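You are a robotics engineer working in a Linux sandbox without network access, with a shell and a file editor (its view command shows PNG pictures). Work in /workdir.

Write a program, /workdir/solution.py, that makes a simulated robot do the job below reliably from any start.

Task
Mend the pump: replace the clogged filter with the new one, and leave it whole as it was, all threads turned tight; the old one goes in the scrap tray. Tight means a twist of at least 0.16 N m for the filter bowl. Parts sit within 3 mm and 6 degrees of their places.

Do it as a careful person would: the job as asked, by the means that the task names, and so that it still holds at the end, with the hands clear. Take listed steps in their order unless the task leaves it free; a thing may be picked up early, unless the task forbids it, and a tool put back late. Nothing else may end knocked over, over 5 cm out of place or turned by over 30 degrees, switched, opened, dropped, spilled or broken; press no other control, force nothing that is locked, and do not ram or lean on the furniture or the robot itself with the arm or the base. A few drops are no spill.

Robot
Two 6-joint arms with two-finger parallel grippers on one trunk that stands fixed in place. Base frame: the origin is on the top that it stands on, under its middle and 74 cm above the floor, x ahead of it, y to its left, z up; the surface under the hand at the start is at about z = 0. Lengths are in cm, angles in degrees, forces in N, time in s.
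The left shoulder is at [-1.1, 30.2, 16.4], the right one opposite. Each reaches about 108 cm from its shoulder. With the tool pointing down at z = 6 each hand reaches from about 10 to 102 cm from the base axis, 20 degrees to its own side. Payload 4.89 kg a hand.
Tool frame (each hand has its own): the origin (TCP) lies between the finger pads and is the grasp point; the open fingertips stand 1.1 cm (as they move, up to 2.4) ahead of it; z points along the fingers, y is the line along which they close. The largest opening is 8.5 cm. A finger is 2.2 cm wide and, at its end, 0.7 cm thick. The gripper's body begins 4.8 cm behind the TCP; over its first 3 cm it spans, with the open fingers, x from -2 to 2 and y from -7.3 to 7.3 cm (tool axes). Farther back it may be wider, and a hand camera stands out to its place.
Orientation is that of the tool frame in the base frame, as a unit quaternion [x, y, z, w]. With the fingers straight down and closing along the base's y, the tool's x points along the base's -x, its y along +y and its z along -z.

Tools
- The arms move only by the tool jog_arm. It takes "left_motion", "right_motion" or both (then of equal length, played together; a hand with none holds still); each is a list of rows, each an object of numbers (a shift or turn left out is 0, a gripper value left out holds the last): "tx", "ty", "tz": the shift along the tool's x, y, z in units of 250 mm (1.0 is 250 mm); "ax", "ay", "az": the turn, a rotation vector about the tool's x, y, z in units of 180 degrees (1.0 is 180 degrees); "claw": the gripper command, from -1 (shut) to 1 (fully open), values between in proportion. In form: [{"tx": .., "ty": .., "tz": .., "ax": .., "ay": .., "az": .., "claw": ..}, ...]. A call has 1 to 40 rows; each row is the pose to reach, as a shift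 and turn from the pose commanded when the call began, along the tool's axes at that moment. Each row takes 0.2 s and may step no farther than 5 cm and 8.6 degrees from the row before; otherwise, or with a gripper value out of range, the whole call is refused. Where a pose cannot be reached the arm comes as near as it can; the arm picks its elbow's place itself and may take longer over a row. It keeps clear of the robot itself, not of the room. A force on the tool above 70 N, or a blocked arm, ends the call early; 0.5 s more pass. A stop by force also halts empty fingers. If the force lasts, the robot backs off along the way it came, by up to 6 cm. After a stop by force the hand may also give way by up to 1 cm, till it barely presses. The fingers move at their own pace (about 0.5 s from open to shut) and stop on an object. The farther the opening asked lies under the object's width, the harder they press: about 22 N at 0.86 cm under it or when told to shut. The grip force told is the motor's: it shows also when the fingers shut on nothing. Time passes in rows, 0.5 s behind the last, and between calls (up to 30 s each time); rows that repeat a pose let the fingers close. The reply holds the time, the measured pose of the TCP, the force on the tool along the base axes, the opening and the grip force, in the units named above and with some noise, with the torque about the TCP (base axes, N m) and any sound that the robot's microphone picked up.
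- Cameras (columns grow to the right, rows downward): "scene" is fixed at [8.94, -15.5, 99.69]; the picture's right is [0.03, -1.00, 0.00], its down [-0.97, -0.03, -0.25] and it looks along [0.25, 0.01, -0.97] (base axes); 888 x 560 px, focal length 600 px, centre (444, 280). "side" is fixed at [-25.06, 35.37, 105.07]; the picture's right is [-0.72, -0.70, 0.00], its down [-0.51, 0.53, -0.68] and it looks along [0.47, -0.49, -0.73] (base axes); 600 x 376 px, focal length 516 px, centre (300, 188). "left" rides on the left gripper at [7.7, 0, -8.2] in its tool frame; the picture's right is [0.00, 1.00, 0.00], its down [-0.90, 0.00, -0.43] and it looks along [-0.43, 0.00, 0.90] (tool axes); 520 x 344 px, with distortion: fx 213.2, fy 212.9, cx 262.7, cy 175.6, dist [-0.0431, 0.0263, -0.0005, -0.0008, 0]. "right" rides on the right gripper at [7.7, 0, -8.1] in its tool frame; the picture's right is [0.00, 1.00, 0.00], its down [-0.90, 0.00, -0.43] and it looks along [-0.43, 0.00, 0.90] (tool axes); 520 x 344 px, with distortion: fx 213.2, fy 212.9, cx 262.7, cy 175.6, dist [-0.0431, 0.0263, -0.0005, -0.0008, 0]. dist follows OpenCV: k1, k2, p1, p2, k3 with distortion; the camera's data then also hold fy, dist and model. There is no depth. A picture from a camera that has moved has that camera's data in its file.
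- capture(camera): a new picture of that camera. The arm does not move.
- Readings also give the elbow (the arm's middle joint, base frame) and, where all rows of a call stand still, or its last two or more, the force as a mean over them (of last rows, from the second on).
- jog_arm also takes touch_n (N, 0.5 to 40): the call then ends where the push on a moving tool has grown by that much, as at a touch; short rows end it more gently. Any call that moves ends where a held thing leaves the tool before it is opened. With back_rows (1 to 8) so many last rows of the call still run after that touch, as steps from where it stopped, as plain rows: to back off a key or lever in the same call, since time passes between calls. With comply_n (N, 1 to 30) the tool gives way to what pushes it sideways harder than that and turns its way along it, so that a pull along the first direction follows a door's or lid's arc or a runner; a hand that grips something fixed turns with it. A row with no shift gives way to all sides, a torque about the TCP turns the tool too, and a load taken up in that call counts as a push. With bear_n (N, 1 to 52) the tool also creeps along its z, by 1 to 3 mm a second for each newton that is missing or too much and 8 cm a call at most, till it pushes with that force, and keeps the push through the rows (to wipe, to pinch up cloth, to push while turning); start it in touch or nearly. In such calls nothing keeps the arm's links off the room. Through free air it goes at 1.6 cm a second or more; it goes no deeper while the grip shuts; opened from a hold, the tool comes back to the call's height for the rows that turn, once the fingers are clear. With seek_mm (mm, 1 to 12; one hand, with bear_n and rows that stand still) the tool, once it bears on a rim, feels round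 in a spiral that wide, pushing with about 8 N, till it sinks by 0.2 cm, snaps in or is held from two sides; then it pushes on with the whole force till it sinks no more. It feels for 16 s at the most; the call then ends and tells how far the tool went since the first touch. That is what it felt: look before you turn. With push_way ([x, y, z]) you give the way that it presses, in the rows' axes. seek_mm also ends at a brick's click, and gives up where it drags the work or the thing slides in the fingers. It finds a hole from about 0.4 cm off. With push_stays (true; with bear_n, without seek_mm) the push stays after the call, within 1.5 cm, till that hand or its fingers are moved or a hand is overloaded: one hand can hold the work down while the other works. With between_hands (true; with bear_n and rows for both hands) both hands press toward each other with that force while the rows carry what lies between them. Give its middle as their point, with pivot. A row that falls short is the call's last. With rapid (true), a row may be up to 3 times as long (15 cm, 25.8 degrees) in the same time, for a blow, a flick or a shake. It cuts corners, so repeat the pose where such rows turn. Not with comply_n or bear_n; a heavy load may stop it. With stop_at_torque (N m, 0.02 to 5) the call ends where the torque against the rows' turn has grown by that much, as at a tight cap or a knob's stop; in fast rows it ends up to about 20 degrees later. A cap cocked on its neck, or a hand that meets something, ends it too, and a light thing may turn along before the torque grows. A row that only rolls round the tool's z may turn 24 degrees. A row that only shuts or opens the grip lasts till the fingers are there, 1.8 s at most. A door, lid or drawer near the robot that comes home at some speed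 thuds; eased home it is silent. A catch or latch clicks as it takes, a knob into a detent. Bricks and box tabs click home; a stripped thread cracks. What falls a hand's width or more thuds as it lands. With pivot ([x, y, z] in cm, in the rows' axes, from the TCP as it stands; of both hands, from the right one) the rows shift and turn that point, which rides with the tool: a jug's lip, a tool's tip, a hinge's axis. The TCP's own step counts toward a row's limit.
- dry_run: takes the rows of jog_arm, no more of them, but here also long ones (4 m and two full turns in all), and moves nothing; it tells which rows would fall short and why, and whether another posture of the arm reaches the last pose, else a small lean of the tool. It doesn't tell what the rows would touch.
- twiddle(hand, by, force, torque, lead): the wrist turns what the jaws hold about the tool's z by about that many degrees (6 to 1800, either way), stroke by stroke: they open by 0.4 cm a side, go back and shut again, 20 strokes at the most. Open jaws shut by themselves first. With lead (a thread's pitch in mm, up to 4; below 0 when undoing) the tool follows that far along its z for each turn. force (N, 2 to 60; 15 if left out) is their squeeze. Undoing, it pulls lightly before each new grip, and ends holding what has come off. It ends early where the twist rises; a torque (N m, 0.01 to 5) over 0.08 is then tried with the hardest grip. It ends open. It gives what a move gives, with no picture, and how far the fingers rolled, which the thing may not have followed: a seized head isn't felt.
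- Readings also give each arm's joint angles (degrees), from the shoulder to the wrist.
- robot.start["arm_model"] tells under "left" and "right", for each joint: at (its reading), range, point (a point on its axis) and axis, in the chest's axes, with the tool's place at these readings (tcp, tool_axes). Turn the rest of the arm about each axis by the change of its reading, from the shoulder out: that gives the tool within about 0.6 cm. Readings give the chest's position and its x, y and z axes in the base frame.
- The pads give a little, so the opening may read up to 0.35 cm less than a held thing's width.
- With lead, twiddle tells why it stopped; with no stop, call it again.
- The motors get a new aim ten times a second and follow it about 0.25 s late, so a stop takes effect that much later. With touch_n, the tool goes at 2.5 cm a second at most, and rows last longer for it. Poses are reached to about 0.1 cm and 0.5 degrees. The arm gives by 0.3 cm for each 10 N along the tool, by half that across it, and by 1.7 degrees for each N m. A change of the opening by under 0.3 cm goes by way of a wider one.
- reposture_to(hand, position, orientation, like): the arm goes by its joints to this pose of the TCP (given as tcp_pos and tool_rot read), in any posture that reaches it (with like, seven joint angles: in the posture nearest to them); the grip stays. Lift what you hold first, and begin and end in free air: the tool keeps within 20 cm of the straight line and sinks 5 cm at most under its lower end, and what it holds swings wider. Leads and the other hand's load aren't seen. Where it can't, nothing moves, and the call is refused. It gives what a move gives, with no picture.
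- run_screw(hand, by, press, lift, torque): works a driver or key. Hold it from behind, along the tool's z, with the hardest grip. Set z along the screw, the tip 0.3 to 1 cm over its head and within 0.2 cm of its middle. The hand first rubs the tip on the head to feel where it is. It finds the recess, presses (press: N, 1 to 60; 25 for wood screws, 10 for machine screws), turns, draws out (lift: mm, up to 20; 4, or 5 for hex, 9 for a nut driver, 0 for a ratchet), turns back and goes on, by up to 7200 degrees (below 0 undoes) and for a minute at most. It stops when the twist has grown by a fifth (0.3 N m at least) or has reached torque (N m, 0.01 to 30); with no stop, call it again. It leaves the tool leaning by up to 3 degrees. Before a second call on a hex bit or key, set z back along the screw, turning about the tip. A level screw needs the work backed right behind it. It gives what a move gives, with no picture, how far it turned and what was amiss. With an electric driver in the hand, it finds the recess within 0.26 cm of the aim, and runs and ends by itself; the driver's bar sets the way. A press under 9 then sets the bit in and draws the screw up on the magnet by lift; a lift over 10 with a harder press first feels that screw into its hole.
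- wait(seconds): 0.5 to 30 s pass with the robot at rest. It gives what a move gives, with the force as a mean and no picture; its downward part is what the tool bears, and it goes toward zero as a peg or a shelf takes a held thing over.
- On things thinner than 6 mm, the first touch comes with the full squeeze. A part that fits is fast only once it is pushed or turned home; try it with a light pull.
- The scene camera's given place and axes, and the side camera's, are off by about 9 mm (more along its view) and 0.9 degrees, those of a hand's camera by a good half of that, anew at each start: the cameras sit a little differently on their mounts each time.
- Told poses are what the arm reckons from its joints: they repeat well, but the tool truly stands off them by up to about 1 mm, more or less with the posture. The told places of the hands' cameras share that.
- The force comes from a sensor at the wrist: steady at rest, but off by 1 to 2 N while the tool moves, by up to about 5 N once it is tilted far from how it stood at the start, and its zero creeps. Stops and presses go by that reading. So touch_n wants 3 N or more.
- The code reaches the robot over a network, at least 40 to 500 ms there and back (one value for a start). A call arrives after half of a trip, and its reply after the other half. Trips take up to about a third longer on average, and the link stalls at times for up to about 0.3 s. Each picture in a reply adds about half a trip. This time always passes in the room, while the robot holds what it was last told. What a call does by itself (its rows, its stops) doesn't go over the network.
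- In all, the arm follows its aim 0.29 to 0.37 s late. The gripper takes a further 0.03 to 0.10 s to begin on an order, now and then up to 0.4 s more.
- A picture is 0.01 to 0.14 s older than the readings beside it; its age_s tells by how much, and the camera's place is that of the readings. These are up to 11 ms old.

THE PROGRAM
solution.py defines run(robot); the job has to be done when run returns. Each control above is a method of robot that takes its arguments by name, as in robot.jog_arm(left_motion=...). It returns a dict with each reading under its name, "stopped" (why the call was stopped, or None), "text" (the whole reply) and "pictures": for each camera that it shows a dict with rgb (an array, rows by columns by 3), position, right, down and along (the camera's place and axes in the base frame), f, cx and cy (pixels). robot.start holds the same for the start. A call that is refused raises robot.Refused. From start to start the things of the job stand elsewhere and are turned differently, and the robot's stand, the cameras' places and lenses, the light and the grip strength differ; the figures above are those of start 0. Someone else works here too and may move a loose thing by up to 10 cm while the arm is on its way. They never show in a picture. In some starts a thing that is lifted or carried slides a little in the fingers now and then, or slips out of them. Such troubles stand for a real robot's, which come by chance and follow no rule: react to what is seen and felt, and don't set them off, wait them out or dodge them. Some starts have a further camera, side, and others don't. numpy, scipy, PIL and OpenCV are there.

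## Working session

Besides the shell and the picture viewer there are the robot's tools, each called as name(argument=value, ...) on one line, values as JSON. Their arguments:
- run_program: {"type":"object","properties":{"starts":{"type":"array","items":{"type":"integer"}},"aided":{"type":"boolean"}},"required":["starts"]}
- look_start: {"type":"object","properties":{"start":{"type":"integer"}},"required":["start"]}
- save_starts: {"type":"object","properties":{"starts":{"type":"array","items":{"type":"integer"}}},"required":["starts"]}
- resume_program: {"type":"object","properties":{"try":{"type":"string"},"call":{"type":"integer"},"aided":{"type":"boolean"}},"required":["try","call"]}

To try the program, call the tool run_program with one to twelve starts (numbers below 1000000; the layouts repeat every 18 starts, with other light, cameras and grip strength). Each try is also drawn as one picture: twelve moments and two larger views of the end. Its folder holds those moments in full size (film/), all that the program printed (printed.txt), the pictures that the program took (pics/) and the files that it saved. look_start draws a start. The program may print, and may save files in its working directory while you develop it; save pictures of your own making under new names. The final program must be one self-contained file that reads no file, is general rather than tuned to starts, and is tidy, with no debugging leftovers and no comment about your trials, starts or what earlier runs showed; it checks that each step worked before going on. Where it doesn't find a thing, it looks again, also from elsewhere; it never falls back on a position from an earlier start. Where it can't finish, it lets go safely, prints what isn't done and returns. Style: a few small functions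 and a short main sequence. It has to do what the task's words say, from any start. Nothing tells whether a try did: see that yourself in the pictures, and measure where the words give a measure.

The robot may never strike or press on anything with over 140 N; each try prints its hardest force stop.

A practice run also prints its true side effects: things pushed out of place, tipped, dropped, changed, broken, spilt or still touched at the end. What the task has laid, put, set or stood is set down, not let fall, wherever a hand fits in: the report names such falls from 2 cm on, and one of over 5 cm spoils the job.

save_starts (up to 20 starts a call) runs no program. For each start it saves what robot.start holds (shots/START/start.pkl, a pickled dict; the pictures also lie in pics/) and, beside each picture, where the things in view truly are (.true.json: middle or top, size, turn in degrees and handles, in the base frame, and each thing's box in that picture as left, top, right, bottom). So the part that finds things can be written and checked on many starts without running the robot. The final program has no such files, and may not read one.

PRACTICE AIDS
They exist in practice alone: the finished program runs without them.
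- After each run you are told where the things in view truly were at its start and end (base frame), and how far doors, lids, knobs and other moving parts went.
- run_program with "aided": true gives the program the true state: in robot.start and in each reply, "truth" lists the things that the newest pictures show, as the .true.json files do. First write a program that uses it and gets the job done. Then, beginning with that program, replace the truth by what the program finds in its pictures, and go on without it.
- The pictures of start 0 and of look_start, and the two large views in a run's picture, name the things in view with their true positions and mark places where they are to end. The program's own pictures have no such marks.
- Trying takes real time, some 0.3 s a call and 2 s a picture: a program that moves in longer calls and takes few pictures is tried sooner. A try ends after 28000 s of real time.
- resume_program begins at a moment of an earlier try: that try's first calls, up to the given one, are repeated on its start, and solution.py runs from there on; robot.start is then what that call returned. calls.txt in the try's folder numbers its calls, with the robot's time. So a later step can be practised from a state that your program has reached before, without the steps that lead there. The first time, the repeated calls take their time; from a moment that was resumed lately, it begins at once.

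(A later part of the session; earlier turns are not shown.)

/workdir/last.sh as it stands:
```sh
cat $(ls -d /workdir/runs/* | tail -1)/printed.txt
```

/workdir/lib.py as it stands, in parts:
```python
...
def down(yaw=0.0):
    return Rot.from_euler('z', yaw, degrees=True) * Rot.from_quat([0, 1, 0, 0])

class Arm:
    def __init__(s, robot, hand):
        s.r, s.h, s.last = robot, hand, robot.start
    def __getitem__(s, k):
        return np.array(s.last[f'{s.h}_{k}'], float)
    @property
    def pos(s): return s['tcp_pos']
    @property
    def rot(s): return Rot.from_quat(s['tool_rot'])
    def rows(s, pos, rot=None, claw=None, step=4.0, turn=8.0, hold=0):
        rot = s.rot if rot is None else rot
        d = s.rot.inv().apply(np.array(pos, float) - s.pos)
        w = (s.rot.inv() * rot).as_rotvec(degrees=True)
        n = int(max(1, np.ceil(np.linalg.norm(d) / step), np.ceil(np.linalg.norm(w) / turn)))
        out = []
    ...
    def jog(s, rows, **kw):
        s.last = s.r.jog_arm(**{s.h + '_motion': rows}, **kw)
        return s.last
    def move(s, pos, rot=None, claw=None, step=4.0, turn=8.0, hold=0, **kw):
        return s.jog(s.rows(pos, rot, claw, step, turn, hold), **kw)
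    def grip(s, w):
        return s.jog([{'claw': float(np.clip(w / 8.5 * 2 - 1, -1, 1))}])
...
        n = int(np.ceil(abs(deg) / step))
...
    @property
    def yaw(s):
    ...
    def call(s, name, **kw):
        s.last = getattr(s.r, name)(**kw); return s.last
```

View /workdir/my/a.png

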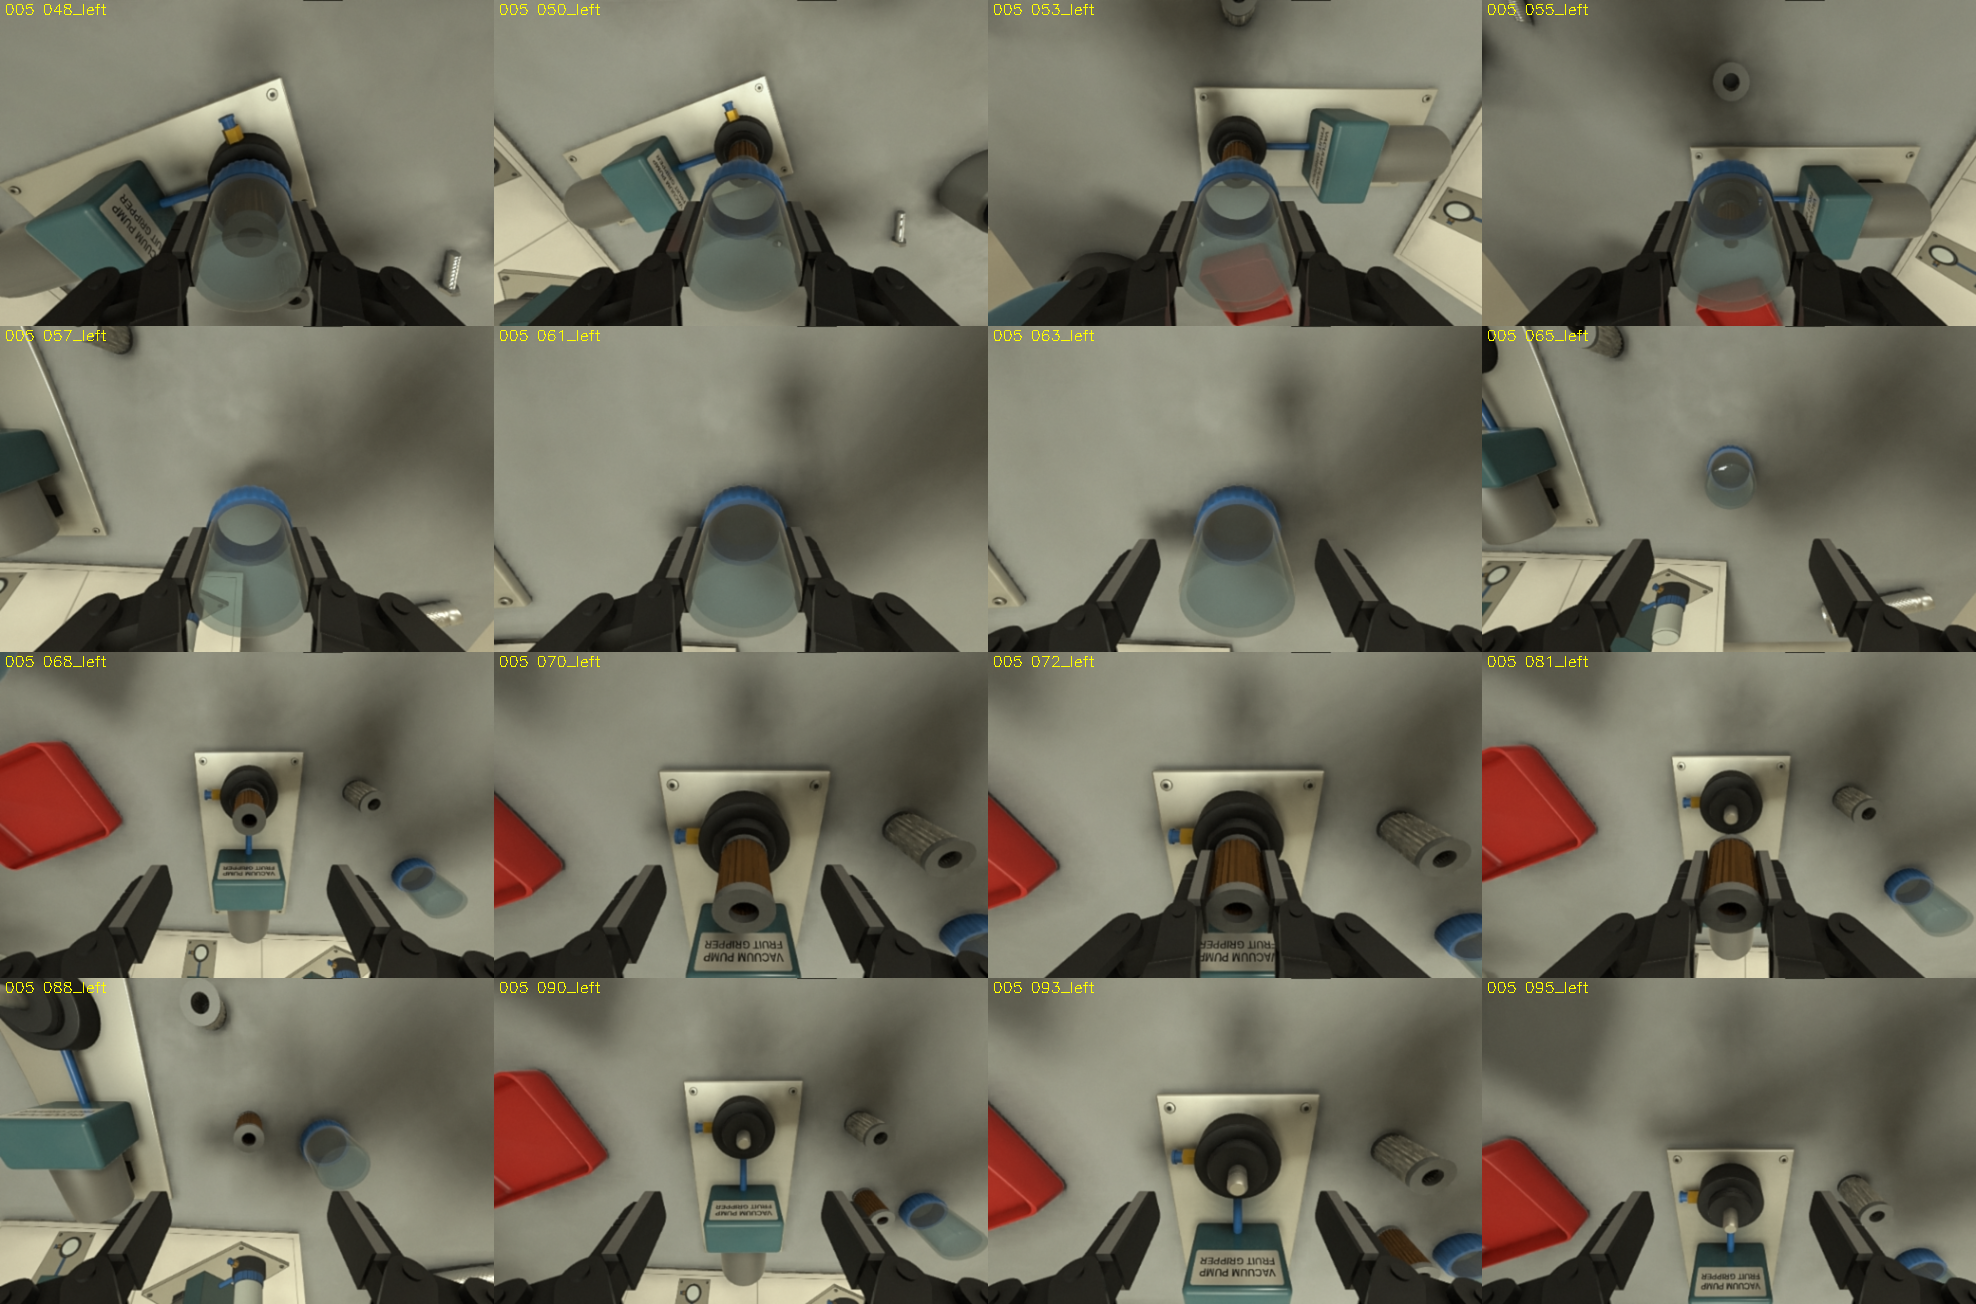

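```bash
cd /workdir; python3 - <<'E'
s=open('lib.py').read()
i=s.index('    def show'); j=s.index('    @property\n    def yaw')
s=s[:i]+'''    def show(s, tag='', who=('filter bowl',)):
        l = s.last; h = s.h
        extra = {k: v for k, v in l.items() if not k.startswith(('left', 'right', 'chest', 'time_s', 'text', 'pictures', 'truth', 'stopped'))}
        f = l.get(h + '_mean force', l[h + '_force'])
        T = ' '.join(f"{t['name'][:3]}{t.get('centre')} y{t.get('yaw'):.0f} t{t.get('tilt')}" for t in l.get('truth', []) or [] if t['name'] in who)
        print(f"{tag:7s} {l['time_s']:.0f}s p{l[h+'_tcp_pos']} y{s.yaw:.0f} F{np.round(f,1).tolist()} M{l[h+'_wrist_torque'][2]} o{l[h+'_opening']} {(l['stopped'] or '')[:70]} {extra or ''} | {T}")
    def roll(s, deg, lead=0.3, step=20, hold=0, **kw):
        n = int(np.ceil(abs(deg) / step))
        return s.jog([{'az': deg * k / n / 180, 'tz': lead * deg / 360 * k / n / 25} for k in list(range(1, n + 1)) + [n] * hold], **kw)
'''+s[j:]
open('lib.py','w').write(s)
E
cat > solution.py <<'E'
import sys, os
sys.path.insert(0, '/workdir')
from lib import *
def run(robot):
    L = Arm(robot, 'left')
    cap = lambda c='left': robot.capture(camera=c)
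    print([k for k in robot.start])
    N = ('new filter',)
    L.move([27.6, -3.3, 14], down(0)); L.move([27.6, -3.3, 3.3], down(0), hold=1); L.grip(0); L.show('grip', N); cap()
    L.move([27.6, -3.3, 11], down(0)); L.move([27.5, -16, 11], down(0), hold=1); L.show('over', N); cap()
    for dx, dy in ((0.6, 0), (0.3, 0), (0.2, 0), (0.1, 0), (0, 0)):
        L.move([27.5 + dx, -16 + dy, 10], down(0), hold=1)
        L.move([27.5 + dx, -16 + dy, 6.5], down(0), step=0.2, touch_n=5); L.show(f'in {dx}', N)
        if dx: L.move([27.5 + dx, -16 + dy, 10], down(0)); L.show('up', N)
    L.grip(5); L.show('open', N); L.move([27.5, -16, 16], down(0)); cap()
    L.move([40.1, 8.4, 16], down(0)); L.move([40.1, 8.4, 4.6], down(0), claw=1, hold=1); L.grip(0); L.show('grip')
    L.move([40.1, 8.4, 14], down(0)); L.move([27.5, -16, 14], down(90), hold=1); L.show('over')
    L.move([27.5, -16, 9.5], down(90), hold=1)
    L.move([27.5, -16, 7], down(90), step=0.2, touch_n=5); L.show('down')
    for s in range(4):
        for i in range(6):
            L.roll(45, lead=0, step=15, bear_n=4); L.show('turn')
            if L.last['stopped'] or abs(L['wrist_torque'][2]) > 0.12: break
        else:
            L.grip(6.5); L.roll(-270, 0); L.grip(0); continue
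        break
    for i in range(8):
        L.roll(5, step=2.5, hold=2); L.show('tight')
        if abs(L['wrist_torque'][2]) > 0.5: break
E
```

```text
(no output)
```

resume_program(try="005_start0", call=74, aided=true)

```text
start 0: the program ran to its end; ended at 191 s after 59 calls; force stops 0; side effects: pump bowl is still touched; picture: runs/006_start0/film.png
truly, at the start (base frame, cm): new filter middle [27.6, -3.3, 2.2], turned -149.0 degrees; filter bowl middle [27.5, -16.0, 6.2], turned -90.0 degrees; clogged filter middle [27.5, -16.0, 6.1], turned -90.0 degrees; pump scrap top [29.5, -40.7, 0.4], turned -69.0 degrees; leaflet middle [63.1, -14.3, 13.3], turned -94.0 degrees; safety goggles middle [64.5, -66.0, 3.7], turned -100.0 degrees; scrap tray middle [29.5, -40.7, 1.6], turned -69.0 degrees
truly, at the end (base frame, cm): new filter middle [32.5, 4.6, 2.2], turned -159.0 degrees; filter bowl middle [27.5, -16.0, 6.2], turned 15.0 degrees; clogged filter middle [38.0, 0.1, 2.2], turned -100.0 degrees; pump scrap top [29.5, -40.7, 0.4], turned -69.0 degrees; scrap tray middle [29.5, -40.7, 1.6], turned -69.0 degrees; bolt middle [10.5, 4.0, 0.9], turned -98.0 degrees; safety goggles middle [64.5, -66.0, 3.7], turned -100.0 degrees; leaflet middle [63.1, -14.3, 13.3], turned -94.0 degrees
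0, 12.5] y16 t0
down    148s p[27.47, -16.02, 8.3] y90 F[-0.2, -0.8, 0.3] M0.01 o4.83 stopped in row 8 (left hand): the force on the tool changed by as much  | fil[27.5, -16.0, 6.8] y15 t0
turn    150s p[27.49, -16.03, 8.26] y45 F[-0.5, 0.2, 2.4] M0.06 o4.83   | fil[27.5, -16.0, 6.7] y-30 t0
turn    151s p[27.5, -16.04, 8.22] y-0 F[0.2, -3.4, 2.4] M0.05 o4.83   | fil[27.5, -16.0, 6.7] y-75 t0
turn    152s p[27.49, -16.07, 8.19] y-45 F[-1.4, -3.8, 1.8] M0.05 o4.83   | fil[27.5, -16.0, 6.7] y-120 t0
turn    154s p[27.48, -16.08, 8.13] y-90 F[-4.8, -2.2, 5.3] M0.06 o4.83   | fil[27.5, -16.0, 6.6] y-165 t0
turn    155s p[27.45, -16.07, 8.1] y-135 F[-3.9, -1.7, 2.4] M0.05 o4.83   | fil[27.5, -16.0, 6.6] y150 t0
turn    156s p[27.41, -16.04, 8.05] y180 F[-3.8, -2.7, 2.2] M0.04 o4.83   | fil[27.5, -16.0, 6.5] y105 t0
turn    164s p[27.48, -16.0, 7.91] y45 F[-1.4, 1.6, 4.7] M0.06 o4.91   | fil[27.5, -16.0, 6.5] y60 t0
turn    165s p[27.52, -16.04, 7.85] y0 F[-1.2, -0.3, 2.4] M0.06 o4.91   | fil[27.5, -16.0, 6.5] y15 t0
turn    167s p[27.5, -16.08, 7.82] y-45 F[-0.8, -3.5, 1.2] M0.07 o4.91   | fil[27.5, -16.0, 6.4] y-30 t0
turn    168s p[27.45, -16.1, 7.79] y-90 F[-1.3, -2.3, 4.3] M0.05 o4.91   | fil[27.5, -16.0, 6.4] y-75 t0
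turn    169s p[27.41, -16.08, 7.75] y-135 F[-4.0, -1.3, 4.6] M0.05 o4.91   | fil[27.5, -16.0, 6.4] y-120 t0
turn    170s p[27.39, -16.04, 7.72] y-180 F[-3.4, -3.0, 2.8] M0.05 o4.91   | fil[27.5, -16.0, 6.3] y-165 t0
turn    178s p[27.49, -16.01, 7.59] y46 F[-1.4, 1.4, 4.1] M0.03 o4.81   | fil[27.5, -16.0, 6.3] y150 t0
turn    180s p[27.51, -16.05, 7.55] y0 F[-1.5, 0.2, 3.7] M0.04 o4.81   | fil[27.5, -16.0, 6.2] y105 t0
turn    181s p[27.49, -16.08, 7.51] y-44 F[-1.5, -3.1, 3.5] M0.06 o4.81   | fil[27.5, -16.0, 6.2] y60 t0
turn    182s p[27.45, -16.1, 7.48] y-89 F[-1.4, -3.3, 3.0] M0.32 o4.81   | fil[27.5, -16.0, 6.2] y15 t0
tight   184s p[27.46, -16.08, 7.44] y-94 F[-4.4, -2.1, 3.6] M0.48 o4.89   | fil[27.5, -16.0, 6.2] y15 t0
tight   185s p[27.46, -16.06, 7.4] y-99 F[-4.1, -1.5, 1.6] M0.44 o4.91   | fil[27.5, -16.0, 6.2] y15 t0
tight   187s p[27.47, -16.04, 7.39] y-104 F[-4.1, -1.5, 1.7] M0.35 o4.91   | fil[27.5, -16.0, 6.2] y15 t0
tight   188s p[27.47, -16.04, 7.39] y-109 F[-4.0, -0.9, 2.0] M0.23 o4.83   | fil[27.5, -16.0, 6.2] y15 t0
tight   190s p[27.49, -15.96, 7.37] y-114 F[-1.9, 0.7, 2.3] M0.4 o4.81   | fil[27.5, -16.0, 6.2] y15 t0
tight   191s p[27.42, -16.12, 7.38] y-119 F[-2.9, -3.4, 1.7] M0.64 o4.89   | fil[27.5, -16.0, 6.2] y15 t0
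```

```bash
cd /workdir; sh last.sh | head -c 3500
```

```text
['stopped', 'text', 'time_s', 'left_tcp_pos', 'left_tool_rot', 'left_force', 'left_wrist_torque', 'left_opening', 'left_finger_force', 'left_joint angles', 'left_elbow', 'right_tcp_pos', 'right_tool_rot', 'right_force', 'right_wrist_torque', 'right_opening', 'right_finger_force', 'right_joint angles', 'right_elbow', 'chest position', 'chest axes', 'taken', 'truth', 'pictures', 'arm_model']
grip    106s p[27.6, -3.33, 3.23] y0 F[0.1, 0.1, -0.5] M0.01 o0.0   | new[32.5, 4.6, 2.2] y-159 t0
over    109s p[27.45, -16.01, 10.92] y0 F[-0.1, 0.5, -0.2] M0.01 o0.0   | new[32.5, 4.6, 2.2] y-159 t0
in 0.6  113s p[28.15, -15.99, 8.14] y0 F[-0.1, -0.8, 0.7] M0.0 o0.0 stopped in row 13 (left hand): the force on the tool changed by as muc  | new[32.5, 4.6, 2.2] y-159 t0
up      114s p[28.12, -15.96, 9.96] y0 F[0.3, -0.2, -0.9] M-0.01 o0.0   | new[32.5, 4.6, 2.2] y-159 t0
in 0.3  118s p[27.82, -16.03, 8.14] y0 F[-0.4, -0.7, 0.5] M0.04 o0.0 stopped in row 13 (left hand): the force on the tool changed by as muc  | new[32.5, 4.6, 2.2] y-159 t0
up      119s p[27.77, -15.99, 9.97] y0 F[-0.5, -0.3, -0.8] M0.01 o0.0   | new[32.5, 4.6, 2.2] y-159 t0
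in 0.2  123s p[27.7, -15.99, 8.15] y0 F[-0.8, 0.3, 0.6] M0.02 o0.0 stopped in row 12 (left hand): the force on the tool changed by as muc  | new[32.5, 4.6, 2.2] y-159 t0
up      124s p[27.68, -15.97, 9.97] y0 F[-0.5, -0.1, -0.9] M0.0 o0.0   | new[32.5, 4.6, 2.2] y-159 t0
in 0.1  128s p[27.62, -16.01, 8.13] y0 F[-0.3, -0.1, 0.4] M0.01 o0.0 stopped in row 12 (left hand): the force on the tool changed by as muc  | new[32.5, 4.6, 2.2] y-159 t0
up      129s p[27.59, -15.97, 10.04] y0 F[-0.1, -0.2, -0.4] M0.0 o0.0   | new[32.5, 4.6, 2.2] y-159 t0
in 0    133s p[27.51, -16.01, 8.11] y0 F[0.3, 0.1, 0.5] M0.0 o0.0 stopped in row 12 (left hand): the force on the tool changed by as muc  | new[32.5, 4.6, 2.2] y-159 t0
open    134s p[27.5, -16.01, 8.11] y0 F[0.2, -0.1, -0.0] M0.0 o4.97   | new[32.5, 4.6, 2.2] y-159 t0
grip    140s p[40.13, 8.43, 4.63] y0 F[-0.6, -0.7, 0.1] M0.03 o4.83   | fil[40.1, 8.5, 3.2] y-74 t0
over    145s p[27.43, -16.0, 13.96] y90 F[0.2, -0.4, -1.2] M0.02 o4.83   | fil[27.5, -16.0, 12.5] y16 t0
down    148s p[27.47, -16.02, 8.3] y90 F[-0.2, -0.8, 0.3] M0.01 o4.83 stopped in row 8 (left hand): the force on the tool changed by as much  | fil[27.5, -16.0, 6.8] y15 t0
turn    150s p[27.49, -16.03, 8.26] y45 F[-0.5, 0.2, 2.4] M0.06 o4.83   | fil[27.5, -16.0, 6.7] y-30 t0
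turn    151s p[27.5, -16.04, 8.22] y-0 F[0.2, -3.4, 2.4] M0.05 o4.83   | fil[27.5, -16.0, 6.7] y-75 t0
turn    152s p[27.49, -16.07, 8.19] y-45 F[-1.4, -3.8, 1.8] M0.05 o4.83   | fil[27.5, -16.0, 6.7] y-120 t0
turn    154s p[27.48, -16.08, 8.13] y-90 F[-4.8, -2.2, 5.3] M0.06 o4.83   | fil[27.5, -16.0, 6.6] y-165 t0
turn    155s p[27.45, -16.07, 8.1] y-135 F[-3.9, -1.7, 2.4] M0.05 o4.83   | fil[27.5, -16.0, 6.6] y150 t0
turn    156s p[27.41, -16.04, 8.05] y180 F[-3.8, -2.7, 2.2] M0.04 o4.83   | fil[27.5, -16.0, 6.5] y105 t0
turn    164s p[27.48, -16.0, 7.91] y45 F[-1.4, 1.6, 4.7] M0.06 o4.91   | fil[27.5, -16.0, 6.5] y60 t0
turn    165s p[27.52, -16.04, 7.85] y0 F[-1.2, -0.3, 2.4] M0.06 o4.91   | fil[27.5, -16.0, 6.5] y15 t0
turn    167s p[27.5, -16.08, 7.82] y-45 F[-0.8, -3.5, 1.2] M0.07 o4.91   | fil[27.5, -16.0, 6.4] y-30 t0
turn    168s p[27.45, -16.1, 7.79] y-90 F[-1.3, -2.3, 4.3] M0.05 o4.91   | fil[27.5, -16.0, 6.4] y-75 t0
turn    169s p[27.41, -16.08, 7.75] y-135 F[-4.0, -1.3, 4.6] M0.05 o4.91   | fil[27.5, -16.0, 6.4] y-120 t0
turn 
```

```bash
cd /workdir; cat > spy.py <<'E'
"""Development only: wraps the robot, keeps the newest truth, and logs unexpected motion of things."""
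import numpy as np
from scipy.spatial.transform import Rotation as Rot
WATCH = ('new filter', 'filter bowl', 'clogged filter', 'scrap tray')
class Spy:
    def __init__(s, robot):
        s._r = robot; s.start = robot.start; s.Refused = robot.Refused; s.T = {}; s.prev = {}; s.n = 0; s.pose = None; s.t = 0
        s._note(robot.start, 'start')
    def _note(s, rep, name):
        if 'left_tcp_pos' in rep:
            s.pose = (np.array(rep['left_tcp_pos']), Rot.from_quat(rep['left_tool_rot'])); s.t = rep['time_s']; s.op = rep['left_opening']
        st = rep.get('stopped')
        if st and 'as much as was asked' not in st and 'torque' not in st: print(f'   [{s.n} {s.t:.0f}s] STOP', st[:230])
        for k in rep:
            if 'sound' in k or 'heard' in k or 'mic' in k: print(f'   [{s.n} {s.t:.0f}s] SOUND', k, rep[k])
        for t in rep.get('truth') or []:
            s.T[t['name']] = t
            if t['name'] not in WATCH or s.pose is None: continue
            c = np.array(t['centre']); loc = s.pose[1].inv().apply(c - s.pose[0])
            if t['name'] in s.prev:
                c0, loc0, tilt0, op0 = s.prev[t['name']]
                moved = np.linalg.norm(c - c0) > 0.25; slid = np.linalg.norm(loc - loc0) > 0.22
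                if (moved and slid) or abs(t['tilt'] - tilt0) > 2:
                    print(f"   [{s.n} {s.t:.0f}s] {t['name']}: {c0.tolist()}->{c.tolist()} tilt {tilt0}->{t['tilt']} in hand {loc0.round(1).tolist()}->{loc.round(1).tolist()} open {op0}->{s.op}")
            s.prev[t['name']] = (c, loc, t['tilt'], s.op)
    def __getattr__(s, name):
        f = getattr(s._r, name)
        def g(*a, **k):
            rep = f(*a, **k); s.n += 1
            if isinstance(rep, dict) and name != 'dry_run': s._note(rep, name)
            return rep
        return g
E
cat > solution.py <<'E'
import sys, os
sys.path.insert(0, '/workdir')
from lib import *
from spy import Spy
def lean(p, yaw):
    d = np.array(p[:2]) - [6, 42]; r = np.linalg.norm(d)
    a = np.clip((r - 85) * 2.2, 0, 30)
    return Rot.from_rotvec(np.array([d[1], -d[0], 0]) / r * a, degrees=True) * down(yaw)
def run(robot):
    robot = Spy(robot); T = robot.T
    L = Arm(robot, 'left'); R = Arm(robot, 'right')
    at = lambda n: np.array(T[n]['centre'])
    R.move([*R.pos[:2] * 0.7 + np.array([38, -24]) * 0.3, 50], down(0)); R.move([38, -23, 66], down(0)); print('parked', R.pos, R['joint angles'])
    L.move([*L.pos[:2] - [4, 0], 34]); L.move([30, -8, 28], down(0)); robot.capture(camera='left'); robot.capture(camera='scene')
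    P = at('filter bowl')[:2]
    def pick(name, z, yaw=0, op=7):
        for i in range(4):
            c = at(name)
            if T[name]['tilt'] > 20: print('TOPPLED', name, T[name]); robot.capture(camera='left'); robot.capture(camera='scene'); return False
            L.move([*L.pos[:2], 16]); L.move([*c[:2], 16], down(yaw), claw=op / 4.25 - 1)
            L.move([*c[:2], c[2] + 7], down(yaw))
            if np.linalg.norm(at(name) - c) > 0.5: continue
            L.move([*c[:2], c[2] + z], down(yaw), step=2, hold=1); L.grip(0)
            if L['opening'] > 2: return True
            L.grip(op)
    def carry(*ps, rot=None):
        for p in ps:
            L.move(p, rot, step=2.5)
            if L['opening'] < 2 or L.last['stopped']: print('LOST at', L.pos); robot.call if 0 else None; L.call('wait', seconds=1); return False
        return True
    L.move([*P, 20], down(-100)); L.move([*P, 7.5], down(-200), hold=1)
    for s in range(3):
        L.grip(0); L.roll(-280)
        if s < 2: L.grip(6.5); L.roll(280, 0)
    spots = [np.array([x, y]) for x in (30, 38, 22) for y in (-2, 6, 14)]
    S = [s for s in spots if np.linalg.norm(s - at('new filter')[:2]) > 11][0]
    if carry([*P, 14], [*S, 14], [*S, 5.5], rot=down(80)):
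        L.move([*S, 3.5], step=0.2, touch_n=4); L.grip(7)
    for i in range(3):
        if not pick('clogged filter', 1.1, -70, 5): return
        robot.capture(camera='left'); robot.capture(camera='scene')
        c = at('scrap tray')
        if not carry([*L.pos[:2], 11]) or not carry([*c[:2], 10], rot=lean(c, -70)): continue
        robot.capture(camera='left'); c = at('scrap tray')
        if not carry([*c[:2], 10], [*c[:2], 5], rot=lean(c, -70)): continue
        L.show('tray', ('clogged filter',)); L.move([*c[:2], 3], step=0.2, touch_n=4); L.grip(5); L.move([*c[:2], 12]); L.move([*P, 16], down(0)); break
    for i in range(3):
        if not pick('new filter', 1.1, 0, 5): return
        if not carry([*L.pos[:2], 10.5], [*P, 10.5], [*P, 9.4], rot=down(0)): continue
        L.show('over', ('new filter',))
        L.move([*P, 6.5], step=0.2, touch_n=5); L.show('in', ('new filter',)); L.grip(5); break
    for i in range(3):
        if not pick('filter bowl', 1.3, 80, 7.5): return
        if not carry([*L.pos[:2], 14], [*P, 14], [*P, 9.5], rot=down(80)): continue
        L.move([*P, 7], step=0.2, touch_n=5); L.show('on')
        for s in range(4):
            L.roll(280, step=12, stop_at_torque=0.25); L.show('screw')
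            if L.last['stopped']: break
            L.grip(6.5); L.roll(-280, 0); L.grip(0)
        L.grip(7.5); L.move([*P, 20]); break
E
```

```text
(no output)
```

run_program(starts=[0,2,13], aided=true)

```text
start 0: the program ran to its end; ended at 133 s after 69 calls; force stops 0; side effects: none; picture: runs/007_start0/film.png
truly, at the start (base frame, cm): new filter middle [27.6, -3.3, 2.2], turned -149.0 degrees; filter bowl middle [27.5, -16.0, 6.2], turned -90.0 degrees; clogged filter middle [27.5, -16.0, 6.1], turned -90.0 degrees; pump scrap top [29.5, -40.7, 0.4], turned -69.0 degrees; leaflet middle [63.1, -14.3, 13.3], turned -94.0 degrees; safety goggles middle [64.5, -66.0, 3.7], turned -100.0 degrees; scrap tray middle [29.5, -40.7, 1.6], turned -69.0 degrees
truly, at the end (base frame, cm): new filter middle [27.5, -16.0, 6.1], turned -149.0 degrees; filter bowl middle [27.5, -16.0, 6.2], turned 32.0 degrees; clogged filter middle [29.6, -40.8, 2.6], turned -89.0 degrees; pump scrap top [29.5, -40.7, 0.4], turned -69.0 degrees; scrap tray middle [29.5, -40.7, 1.6], turned -69.0 degrees; bolt middle [10.5, 4.0, 0.9], turned -98.0 degrees; leaflet middle [63.1, -14.3, 13.3], turned -94.0 degrees
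parked [ 38.16 -23.05  66.09] [ 9.3  1.7  0.  35.2 37.  89.8  9.3]
tray    65s p[29.52, -40.69, 5.04] y-70 F[-0.1, -0.1, -0.1] M0.0 o2.75   | clo[29.6, -40.7, 3.9] y-90 t2
over    83s p[27.51, -16.04, 9.42] y0 F[0.4, 0.2, -0.3] M0.01 o2.81   | new[27.5, -16.0, 8.3] y-149 t1
in      86s p[27.55, -16.04, 7.24] y0 F[-0.4, -0.2, 0.5] M-0.01 o2.81 stopped in row 14 (left hand): the force on the tool changed by as muc  | new[27.5, -16.0, 6.1] y-149 t1
   [57 102s] filter bowl: [27.6, -16.0, 12.6]->[27.5, -16.0, 7.5] tilt 0->0 in hand [0.0, -0.0, 1.3]->[-0.1, -0.0, 2.0] open 4.81->4.81
on      104s p[27.46, -16.0, 8.84] y80 F[-0.5, 0.5, 0.6] M0.02 o4.81 stopped in row 6 (left hand): the force on the tool changed by as much  | fil[27.5, -16.0, 6.8] y29 t0
screw   109s p[27.42, -16.05, 8.61] y160 F[-0.1, 0.6, -0.5] M0.05 o4.81   | fil[27.5, -16.0, 6.5] y109 t0
screw   121s p[27.45, -16.03, 8.38] y160 F[-0.4, -0.3, -0.1] M0.06 o4.83   | fil[27.5, -16.0, 6.3] y-171 t0
screw   131s p[27.46, -16.08, 8.23] y-78 F[0.1, 0.0, -0.7] M-0.29 o4.89 stopped in row 15 (left hand): the torque grew by the amount asked; th  | fil[27.5, -16.0, 6.2] y32 t0

start 2: the program ran to its end; ended at 141 s after 69 calls; force stops 0; side effects: none; picture: runs/007_start2/film.png
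truly, at the start (base frame, cm): new filter middle [24.7, 5.3, 2.2], turned 20.0 degrees; filter bowl middle [27.5, -16.0, 6.2], turned -90.0 degrees; clogged filter middle [27.5, -16.0, 6.1], turned -90.0 degrees; pump scrap top [15.7, -25.7, 0.4], turned -90.0 degrees; leaflet middle [62.5, -23.5, 13.3], turned -91.0 degrees; safety goggles middle [64.5, -66.0, 3.7], turned -100.0 degrees
truly, at the end (base frame, cm): new filter middle [27.4, -16.0, 6.1], turned 18.0 degrees; filter bowl middle [27.5, -16.0, 6.2], turned 34.0 degrees; clogged filter middle [17.9, -23.9, 2.6], turned -80.0 degrees; pump scrap top [15.7, -25.7, 0.4], turned -90.0 degrees; scrap tray middle [15.7, -25.7, 1.6], turned -90.0 degrees; bolt middle [10.5, 4.0, 0.9], turned -98.0 degrees; leaflet middle [62.5, -23.5, 13.3], turned -91.0 degrees
parked [ 38.07 -22.99  66.11] [ 9.7  1.6  0.  35.3 37.1 90.1  9.6]
tray    68s p[17.98, -23.91, 10.13] y-70 F[0.2, 0.8, -0.5] M0.0 o2.74   | clo[18.0, -23.9, 9.0] y-89 t0
   [37 71s] clogged filter: [18.0, -23.9, 9.0]->[17.9, -23.9, 2.6] tilt 0->0 in hand [0.0, 0.0, 1.1]->[0.0, -0.1, 7.4] open 2.74->5.04
over    88s p[27.45, -15.98, 9.47] y-0 F[-0.4, 0.9, 0.2] M0.01 o2.74   | new[27.4, -16.0, 8.4] y18 t0
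in      91s p[27.53, -15.98, 7.22] y-0 F[0.2, 0.3, 0.9] M0.01 o2.74 stopped in row 14 (left hand): the force on the tool changed by as muc  | new[27.4, -16.0, 6.1] y18 t0
on      110s p[27.54, -16.02, 8.1] y80 F[-0.2, 0.1, 0.5] M0.0 o4.79 stopped in row 9 (left hand): the force on the tool changed by as much  | fil[27.5, -16.0, 6.8] y29 t0
screw   115s p[27.57, -15.99, 7.87] y160 F[0.5, 0.0, 0.4] M-0.03 o4.79   | fil[27.5, -16.0, 6.5] y110 t0
screw   128s p[27.55, -15.98, 7.64] y160 F[0.1, -1.0, 0.3] M-0.01 o4.82   | fil[27.5, -16.0, 6.3] y-171 t0
screw   138s p[27.54, -16.04, 7.61] y-77 F[0.7, -2.1, 0.8] M-0.31 o4.9 stopped in row 15 (left hand): the torque grew by the amount asked; th  | fil[27.5, -16.0, 6.2] y34 t0

start 13: the program ran to its end; ended at 144 s after 75 calls; force stops 0; side effects: none; picture: runs/007_start13/film.png
truly, at the start (base frame, cm): new filter middle [27.5, 10.0, 2.2], turned 117.0 degrees; filter bowl middle [27.5, -16.0, 6.2], turned -90.0 degrees; clogged filter middle [27.5, -16.0, 6.1], turned -90.0 degrees; pump scrap top [39.4, -43.1, 0.4], turned -124.0 degrees; scrap tray middle [39.4, -43.1, 1.6], turned -124.0 degrees; leaflet middle [65.3, -21.8, 13.3], turned -91.0 degrees; safety goggles middle [64.5, -66.0, 3.7], turned -100.0 degrees
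truly, at the end (base frame, cm): new filter middle [27.4, -16.0, 6.1], turned 117.0 degrees; filter bowl middle [27.5, -16.0, 6.2], turned 33.0 degrees; clogged filter middle [39.6, -44.3, 2.6], turned -90.0 degrees; pump scrap top [39.4, -43.1, 0.4], turned -124.0 degrees; bolt middle [10.5, 4.0, 0.9], turned -98.0 degrees; scrap tray middle [39.4, -43.1, 1.6], turned -124.0 degrees; leaflet middle [65.3, -21.8, 13.3], turned -91.0 degrees
parked [ 38.17 -23.05  66.02] [ 9.6  1.9  0.  35.  36.8 90.2  9.6]
   [32 63s] clogged filter: [27.5, -16.1, 9.9]->[39.4, -43.3, 8.8] tilt 1->15 in hand [-0.1, -0.0, 1.1]->[-0.0, -0.1, 1.1] open 2.73->2.73
tray    66s p[39.4, -43.14, 5.02] y-70 F[0.6, 0.3, 0.2] M0.01 o2.73   | clo[39.4, -43.4, 4.0] y-89 t15
   [37 69s] clogged filter: [39.4, -43.4, 2.9]->[39.6, -44.3, 2.6] tilt 15->0 in hand [-0.0, -0.1, 1.1]->[-0.8, -0.2, 1.6] open 2.73->4.99
   [42 77s] new filter: [27.5, 10.0, 2.2]->[29.4, 14.9, 2.2] tilt 0->0 in hand [-0.1, 0.0, 13.7]->[-1.8, 4.9, 7.1] open 4.99->4.99
   [43 78s] new filter: [29.4, 14.9, 2.2]->[30.8, 18.4, 2.2] tilt 0->0 in hand [-1.8, 4.9, 7.1]->[-3.3, 8.3, 13.8] open 4.99->4.99
over    93s p[27.52, -16.0, 9.48] y0 F[0.0, 0.0, -0.1] M0.01 o2.79   | new[27.5, -16.0, 8.4] y117 t1
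in      96s p[27.48, -15.99, 7.21] y0 F[-0.1, 0.3, 0.7] M0.0 o2.79 stopped in row 15 (left hand): the force on the tool changed by as muc  | new[27.4, -16.0, 6.1] y117 t0
on      114s p[27.57, -16.1, 8.1] y80 F[0.9, -0.2, 0.7] M0.03 o4.8 stopped in row 9 (left hand): the force on the tool changed by as much  | fil[27.5, -16.0, 6.8] y28 t0
screw   119s p[27.67, -16.01, 7.88] y160 F[2.8, 0.9, -0.7] M0.04 o4.8   | fil[27.5, -16.0, 6.5] y108 t0
screw   131s p[27.58, -15.99, 7.7] y160 F[2.3, 2.8, 0.8] M0.05 o4.84   | fil[27.5, -16.0, 6.3] y-172 t0
screw   142s p[27.56, -15.95, 7.58] y-76 F[0.2, 0.5, 0.3] M-0.29 o4.88 stopped in row 15 (left hand): the torque grew by the amount asked; th  | fil[27.5, -16.0, 6.2] y33 t0
```

```bash
cd /workdir; python3 - <<'E'
s=open('solution.py').read()
s=s.replace("    robot = Spy(robot)","    sys.stdout = open('log.txt', 'w', buffering=1)\n    robot = Spy(robot)")
open('solution.py','w').write(s)
E
cat > logs.sh <<'E'
# logs of the newest batch (or the batch given)
b=${1:-$(ls /workdir/runs | tail -1 | cut -c1-3)}
for d in $(ls -d /workdir/runs/${b}_* | sort -V); do echo "== $(basename $d)"; cat $d/log.txt 2>/dev/null || cat $d/printed.txt; done
E
```

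```text
(no output)
```

run_program(starts=[1,3,5,6,7,8,9,10,11,12,14,15], aided=true)

```text
start 1: the program ran to its end; ended at 149 s after 69 calls; force stops 0; side effects: none; picture: runs/008_start1/film.png
truly, at the start (base frame, cm): new filter middle [30.4, -24.3, 2.2], turned -99.0 degrees; filter bowl middle [27.5, -16.0, 6.2], turned -90.0 degrees; clogged filter middle [27.5, -16.0, 6.1], turned -90.0 degrees; pump scrap top [35.6, -37.5, 0.4], turned -108.0 degrees; leaflet middle [62.7, -12.2, 13.3], turned -90.0 degrees; safety goggles middle [64.5, -66.0, 3.7], turned -100.0 degrees; scrap tray middle [35.6, -37.5, 1.6], turned -108.0 degrees
truly, at the end (base frame, cm): new filter middle [27.5, -16.0, 6.1], turned -99.0 degrees; filter bowl middle [27.5, -16.0, 6.2], turned 36.0 degrees; clogged filter middle [35.6, -37.4, 2.6], turned -89.0 degrees; pump scrap top [35.6, -37.5, 0.4], turned -108.0 degrees; scrap tray middle [35.6, -37.5, 1.6], turned -108.0 degrees; bolt middle [10.5, 4.0, 0.9], turned -98.0 degrees; leaflet middle [62.7, -12.2, 13.3], turned -90.0 degrees

start 3: the program ran to its end; ended at 121 s after 73 calls; force stops 0; side effects: none; picture: runs/008_start3/film.png
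truly, at the start (base frame, cm): new filter middle [19.2, -23.0, 2.2], turned -71.0 degrees; filter bowl middle [27.5, -16.0, 6.2], turned -90.0 degrees; clogged filter middle [27.5, -16.0, 6.1], turned -90.0 degrees; pump scrap top [29.2, -36.0, 0.4], turned -77.0 degrees; leaflet middle [64.9, -8.7, 13.3], turned -93.0 degrees; spanner middle [6.5, -60.0, 0.4], turned -99.0 degrees; safety goggles middle [64.5, -66.0, 3.7], turned -100.0 degrees; scrap tray middle [29.2, -36.0, 1.6], turned -77.0 degrees
truly, at the end (base frame, cm): new filter middle [19.2, -23.0, 2.2], turned -71.0 degrees; filter bowl middle [30.1, -1.9, 3.2], turned 28.0 degrees; clogged filter middle [29.2, -36.0, 2.6], turned -84.0 degrees; pump scrap top [29.2, -36.0, 0.4], turned -77.0 degrees; scrap tray middle [29.2, -36.0, 1.6], turned -77.0 degrees; bolt middle [10.5, 4.0, 0.9], turned -98.0 degrees; spanner middle [6.5, -60.0, 0.4], turned -99.0 degrees

start 5: the program ran to its end; ended at 142 s after 69 calls; force stops 0; side effects: none; picture: runs/008_start5/film.png
truly, at the start (base frame, cm): new filter middle [23.6, -23.8, 2.2], turned -32.0 degrees; filter bowl middle [27.5, -16.0, 6.2], turned -90.0 degrees; clogged filter middle [27.5, -16.0, 6.1], turned -90.0 degrees; pump scrap top [26.6, -36.8, 0.4], turned -111.0 degrees; leaflet middle [60.5, -20.6, 13.3], turned -95.0 degrees; spanner middle [6.5, -60.0, 0.4], turned -99.0 degrees; safety goggles middle [64.5, -66.0, 3.7], turned -100.0 degrees
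truly, at the end (base frame, cm): new filter middle [27.5, -16.0, 6.1], turned -32.0 degrees; filter bowl middle [27.5, -16.0, 6.2], turned 33.0 degrees; clogged filter middle [26.6, -36.9, 2.6], turned -88.0 degrees; pump scrap top [26.6, -36.8, 0.4], turned -111.0 degrees; scrap tray middle [26.6, -36.8, 1.6], turned -111.0 degrees; bolt middle [10.5, 4.0, 0.9], turned -98.0 degrees; leaflet middle [60.5, -20.6, 13.3], turned -95.0 degrees

start 6: the program ran to its end; ended at 146 s after 72 calls; force stops 0; side effects: none; picture: runs/008_start6/film.png
truly, at the start (base frame, cm): new filter middle [18.5, -10.6, 2.2], turned -126.0 degrees; filter bowl middle [27.5, -16.0, 6.2], turned -90.0 degrees; clogged filter middle [27.5, -16.0, 6.1], turned -90.0 degrees; pump scrap top [36.4, -38.9, 0.4], turned -97.0 degrees; safety goggles middle [64.5, -66.0, 3.7], turned -100.0 degrees; scrap tray middle [36.4, -38.9, 1.6], turned -97.0 degrees; leaflet middle [61.5, -24.7, 13.3], turned -92.0 degrees; bolt middle [10.5, 4.0, 0.9], turned -98.0 degrees
truly, at the end (base frame, cm): new filter middle [27.5, -16.0, 6.1], turned -135.0 degrees; filter bowl middle [27.5, -16.0, 6.2], turned 34.0 degrees; clogged filter middle [36.4, -39.2, 2.6], turned -89.0 degrees; pump scrap top [36.4, -38.9, 0.4], turned -97.0 degrees; scrap tray middle [36.4, -38.9, 1.6], turned -97.0 degrees; bolt middle [10.5, 4.0, 0.9], turned -98.0 degrees; leaflet middle [61.5, -24.7, 13.3], turned -92.0 degrees

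start 7: the program ran to its end; ended at 144 s after 69 calls; force stops 0; side effects: none; picture: runs/008_start7/film.png
truly, at the start (base frame, cm): new filter middle [25.3, 3.4, 2.2], turned 49.0 degrees; filter bowl middle [27.5, -16.0, 6.2], turned -90.0 degrees; clogged filter middle [27.5, -16.0, 6.1], turned -90.0 degrees; pump scrap top [38.9, -35.2, 0.4], turned -78.0 degrees; leaflet middle [63.4, -16.3, 13.3], turned -88.0 degrees; safety goggles middle [64.5, -66.0, 3.7], turned -100.0 degrees; scrap tray middle [38.9, -35.2, 1.6], turned -78.0 degrees; torch middle [64.5, 32.0, 2.2], turned -76.0 degrees
truly, at the end (base frame, cm): new filter middle [27.5, -16.0, 6.1], turned 49.0 degrees; filter bowl middle [27.5, -16.0, 6.2], turned 35.0 degrees; clogged filter middle [38.8, -35.2, 2.6], turned -89.0 degrees; pump scrap top [38.9, -35.2, 0.4], turned -78.0 degrees; scrap tray middle [38.9, -35.2, 1.6], turned -78.0 degrees; bolt middle [10.5, 4.0, 0.9], turned -98.0 degrees; leaflet middle [63.4, -16.3, 13.3], turned -88.0 degrees

start 8: the program ran to its end; ended at 134 s after 69 calls; force stops 0; side effects: none; picture: runs/008_start8/film.png
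truly, at the start (base frame, cm): new filter middle [19.6, -5.0, 2.2], turned 159.0 degrees; filter bowl middle [27.5, -16.0, 6.2], turned -90.0 degrees; clogged filter middle [27.5, -16.0, 6.1], turned -90.0 degrees; pump scrap top [29.9, -37.7, 0.4], turned -75.0 degrees; leaflet middle [61.4, -15.1, 13.3], turned -95.0 degrees; safety goggles middle [64.5, -66.0, 3.7], turned -100.0 degrees; bolt middle [10.5, 4.0, 0.9], turned -98.0 degrees
truly, at the end (base frame, cm): new filter middle [27.5, -16.1, 6.1], turned 161.0 degrees; filter bowl middle [27.5, -16.0, 6.2], turned 37.0 degrees; clogged filter middle [30.0, -37.7, 2.6], turned -88.0 degrees; pump scrap top [29.9, -37.7, 0.4], turned -75.0 degrees; scrap tray middle [29.9, -37.7, 1.6], turned -75.0 degrees; leaflet middle [61.4, -15.1, 13.3], turned -95.0 degrees

start 9: the program ran to its end; ended at 154 s after 69 calls; force stops 0; side effects: none; picture: runs/008_start9/film.png
truly, at the start (base frame, cm): new filter middle [19.6, 7.9, 2.2], turned 121.0 degrees; filter bowl middle [27.5, -16.0, 6.2], turned -90.0 degrees; clogged filter middle [27.5, -16.0, 6.1], turned -90.0 degrees; pump scrap top [31.3, -36.5, 0.4], turned -124.0 degrees; safety goggles middle [64.5, -66.0, 3.7], turned -100.0 degrees; leaflet middle [65.1, -11.8, 13.3], turned -91.0 degrees; scrap tray middle [31.3, -36.5, 1.6], turned -124.0 degrees
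truly, at the end (base frame, cm): new filter middle [27.5, -16.0, 6.1], turned 121.0 degrees; filter bowl middle [27.5, -16.0, 6.2], turned 35.0 degrees; clogged filter middle [31.3, -36.5, 2.6], turned -89.0 degrees; pump scrap top [31.3, -36.5, 0.4], turned -124.0 degrees; scrap tray middle [31.3, -36.5, 1.6], turned -124.0 degrees; bolt middle [10.5, 4.0, 0.9], turned -98.0 degrees; leaflet middle [65.1, -11.8, 13.3], turned -91.0 degrees

start 10: the program ran to its end; ended at 141 s after 72 calls; force stops 0; side effects: none; picture: runs/008_start10/film.png
truly, at the start (base frame, cm): new filter middle [14.4, -14.1, 2.2], turned -171.0 degrees; filter bowl middle [27.5, -16.0, 6.2], turned -90.0 degrees; clogged filter middle [27.5, -16.0, 6.1], turned -90.0 degrees; pump scrap top [35.2, -37.3, 0.4], turned -126.0 degrees; leaflet middle [60.8, -12.7, 13.3], turned -92.0 degrees; safety goggles middle [64.5, -66.0, 3.7], turned -100.0 degrees; scrap tray middle [35.2, -37.3, 1.6], turned -126.0 degrees; bolt middle [10.5, 4.0, 0.9], turned -98.0 degrees; spanner middle [6.5, -60.0, 0.4], turned -99.0 degrees
truly, at the end (base frame, cm): new filter middle [27.5, -16.0, 6.1], turned -172.0 degrees; filter bowl middle [27.5, -16.0, 6.2], turned 38.0 degrees; clogged filter middle [35.2, -37.4, 2.6], turned -89.0 degrees; pump scrap top [35.2, -37.3, 0.4], turned -126.0 degrees; scrap tray middle [35.2, -37.3, 1.6], turned -126.0 degrees; bolt middle [10.5, 4.0, 0.9], turned -98.0 degrees; leaflet middle [60.8, -12.7, 13.3], turned -92.0 degrees

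start 11: the program ran to its end; ended at 152 s after 69 calls; force stops 0; side effects: none; picture: runs/008_start11/film.png
truly, at the start (base frame, cm): new filter middle [21.2, -1.8, 2.2], turned -47.0 degrees; filter bowl middle [27.5, -16.0, 6.2], turned -90.0 degrees; clogged filter middle [27.5, -16.0, 6.1], turned -90.0 degrees; pump scrap top [41.6, -35.0, 0.4], turned -83.0 degrees; leaflet middle [61.7, -2.3, 13.3], turned -92.0 degrees; safety goggles middle [64.5, -66.0, 3.7], turned -100.0 degrees; scrap tray middle [41.6, -35.0, 1.6], turned -83.0 degrees; torch middle [64.5, 32.0, 2.2], turned -76.0 degrees
truly, at the end (base frame, cm): new filter middle [27.6, -16.0, 6.1], turned -46.0 degrees; filter bowl middle [27.5, -16.0, 6.2], turned 33.0 degrees; clogged filter middle [41.5, -35.0, 2.6], turned -90.0 degrees; pump scrap top [41.6, -35.0, 0.4], turned -83.0 degrees; scrap tray middle [41.6, -35.0, 1.6], turned -83.0 degrees; bolt middle [10.5, 4.0, 0.9], turned -98.0 degrees; leaflet middle [61.7, -2.3, 13.3], turned -92.0 degrees

start 12: the program ran to its end; ended at 148 s after 69 calls; force stops 0; side effects: none; picture: runs/008_start12/film.png
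truly, at the start (base frame, cm): new filter middle [27.9, 0.6, 2.2], turned 101.0 degrees; filter bowl middle [27.5, -16.0, 6.2], turned -90.0 degrees; clogged filter middle [27.5, -16.0, 6.1], turned -90.0 degrees; pump scrap top [33.0, -37.0, 0.4], turned -80.0 degrees; scrap tray middle [33.0, -37.0, 1.6], turned -80.0 degrees; leaflet middle [60.3, -24.3, 13.3], turned -98.0 degrees; safety goggles middle [64.5, -66.0, 3.7], turned -100.0 degrees; spanner middle [6.5, -60.0, 0.4], turned -99.0 degrees
truly, at the end (base frame, cm): new filter middle [27.5, -16.1, 6.1], turned 102.0 degrees; filter bowl middle [27.5, -16.0, 6.2], turned -74.0 degrees; clogged filter middle [33.0, -36.9, 2.6], turned -90.0 degrees; pump scrap top [33.0, -37.0, 0.4], turned -80.0 degrees; scrap tray middle [33.0, -37.0, 1.6], turned -80.0 degrees; bolt middle [10.5, 4.0, 0.9], turned -98.0 degrees; leaflet middle [60.3, -24.3, 13.3], turned -98.0 degrees

start 14: the program ran to its end; ended at 134 s after 69 calls; force stops 0; side effects: none; picture: runs/008_start14/film.png
truly, at the start (base frame, cm): new filter middle [31.0, -1.9, 2.2], turned -6.0 degrees; filter bowl middle [27.5, -16.0, 6.2], turned -90.0 degrees; clogged filter middle [27.5, -16.0, 6.1], turned -90.0 degrees; pump scrap top [31.1, -38.5, 0.4], turned -73.0 degrees; safety goggles middle [64.5, -66.0, 3.7], turned -100.0 degrees; scrap tray middle [31.1, -38.5, 1.6], turned -73.0 degrees; leaflet middle [60.6, -24.1, 13.3], turned -105.0 degrees
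truly, at the end (base frame, cm): new filter middle [27.4, -16.0, 6.1], turned -7.0 degrees; filter bowl middle [27.5, -16.0, 6.2], turned 33.0 degrees; clogged filter middle [31.1, -38.6, 2.6], turned -89.0 degrees; pump scrap top [31.1, -38.5, 0.4], turned -73.0 degrees; scrap tray middle [31.1, -38.5, 1.6], turned -73.0 degrees; bolt middle [10.5, 4.0, 0.9], turned -98.0 degrees; leaflet middle [60.6, -24.1, 13.3], turned -105.0 degrees

start 15: the program ran to its end; ended at 134 s after 69 calls; force stops 0; side effects: none; picture: runs/008_start15/film.png
truly, at the start (base frame, cm): new filter middle [23.1, -0.6, 2.2], turned 157.0 degrees; filter bowl middle [27.5, -16.0, 6.2], turned -90.0 degrees; clogged filter middle [27.5, -16.0, 6.1], turned -90.0 degrees; pump scrap top [37.2, -40.9, 0.4], turned -91.0 degrees; safety goggles middle [64.5, -66.0, 3.7], turned -100.0 degrees; leaflet middle [60.4, -27.1, 13.3], turned -87.0 degrees; bolt middle [10.5, 4.0, 0.9], turned -98.0 degrees; scrap tray middle [37.2, -40.9, 1.6], turned -91.0 degrees
truly, at the end (base frame, cm): new filter middle [27.5, -16.0, 6.1], turned 157.0 degrees; filter bowl middle [27.5, -16.0, 6.2], turned 33.0 degrees; clogged filter middle [37.4, -41.4, 2.6], turned -84.0 degrees; pump scrap top [37.2, -40.9, 0.4], turned -91.0 degrees; bolt middle [10.5, 4.0, 0.9], turned -98.0 degrees; scrap tray middle [37.2, -40.9, 1.6], turned -91.0 degrees; leaflet middle [60.4, -27.1, 13.3], turned -87.0 degrees
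```

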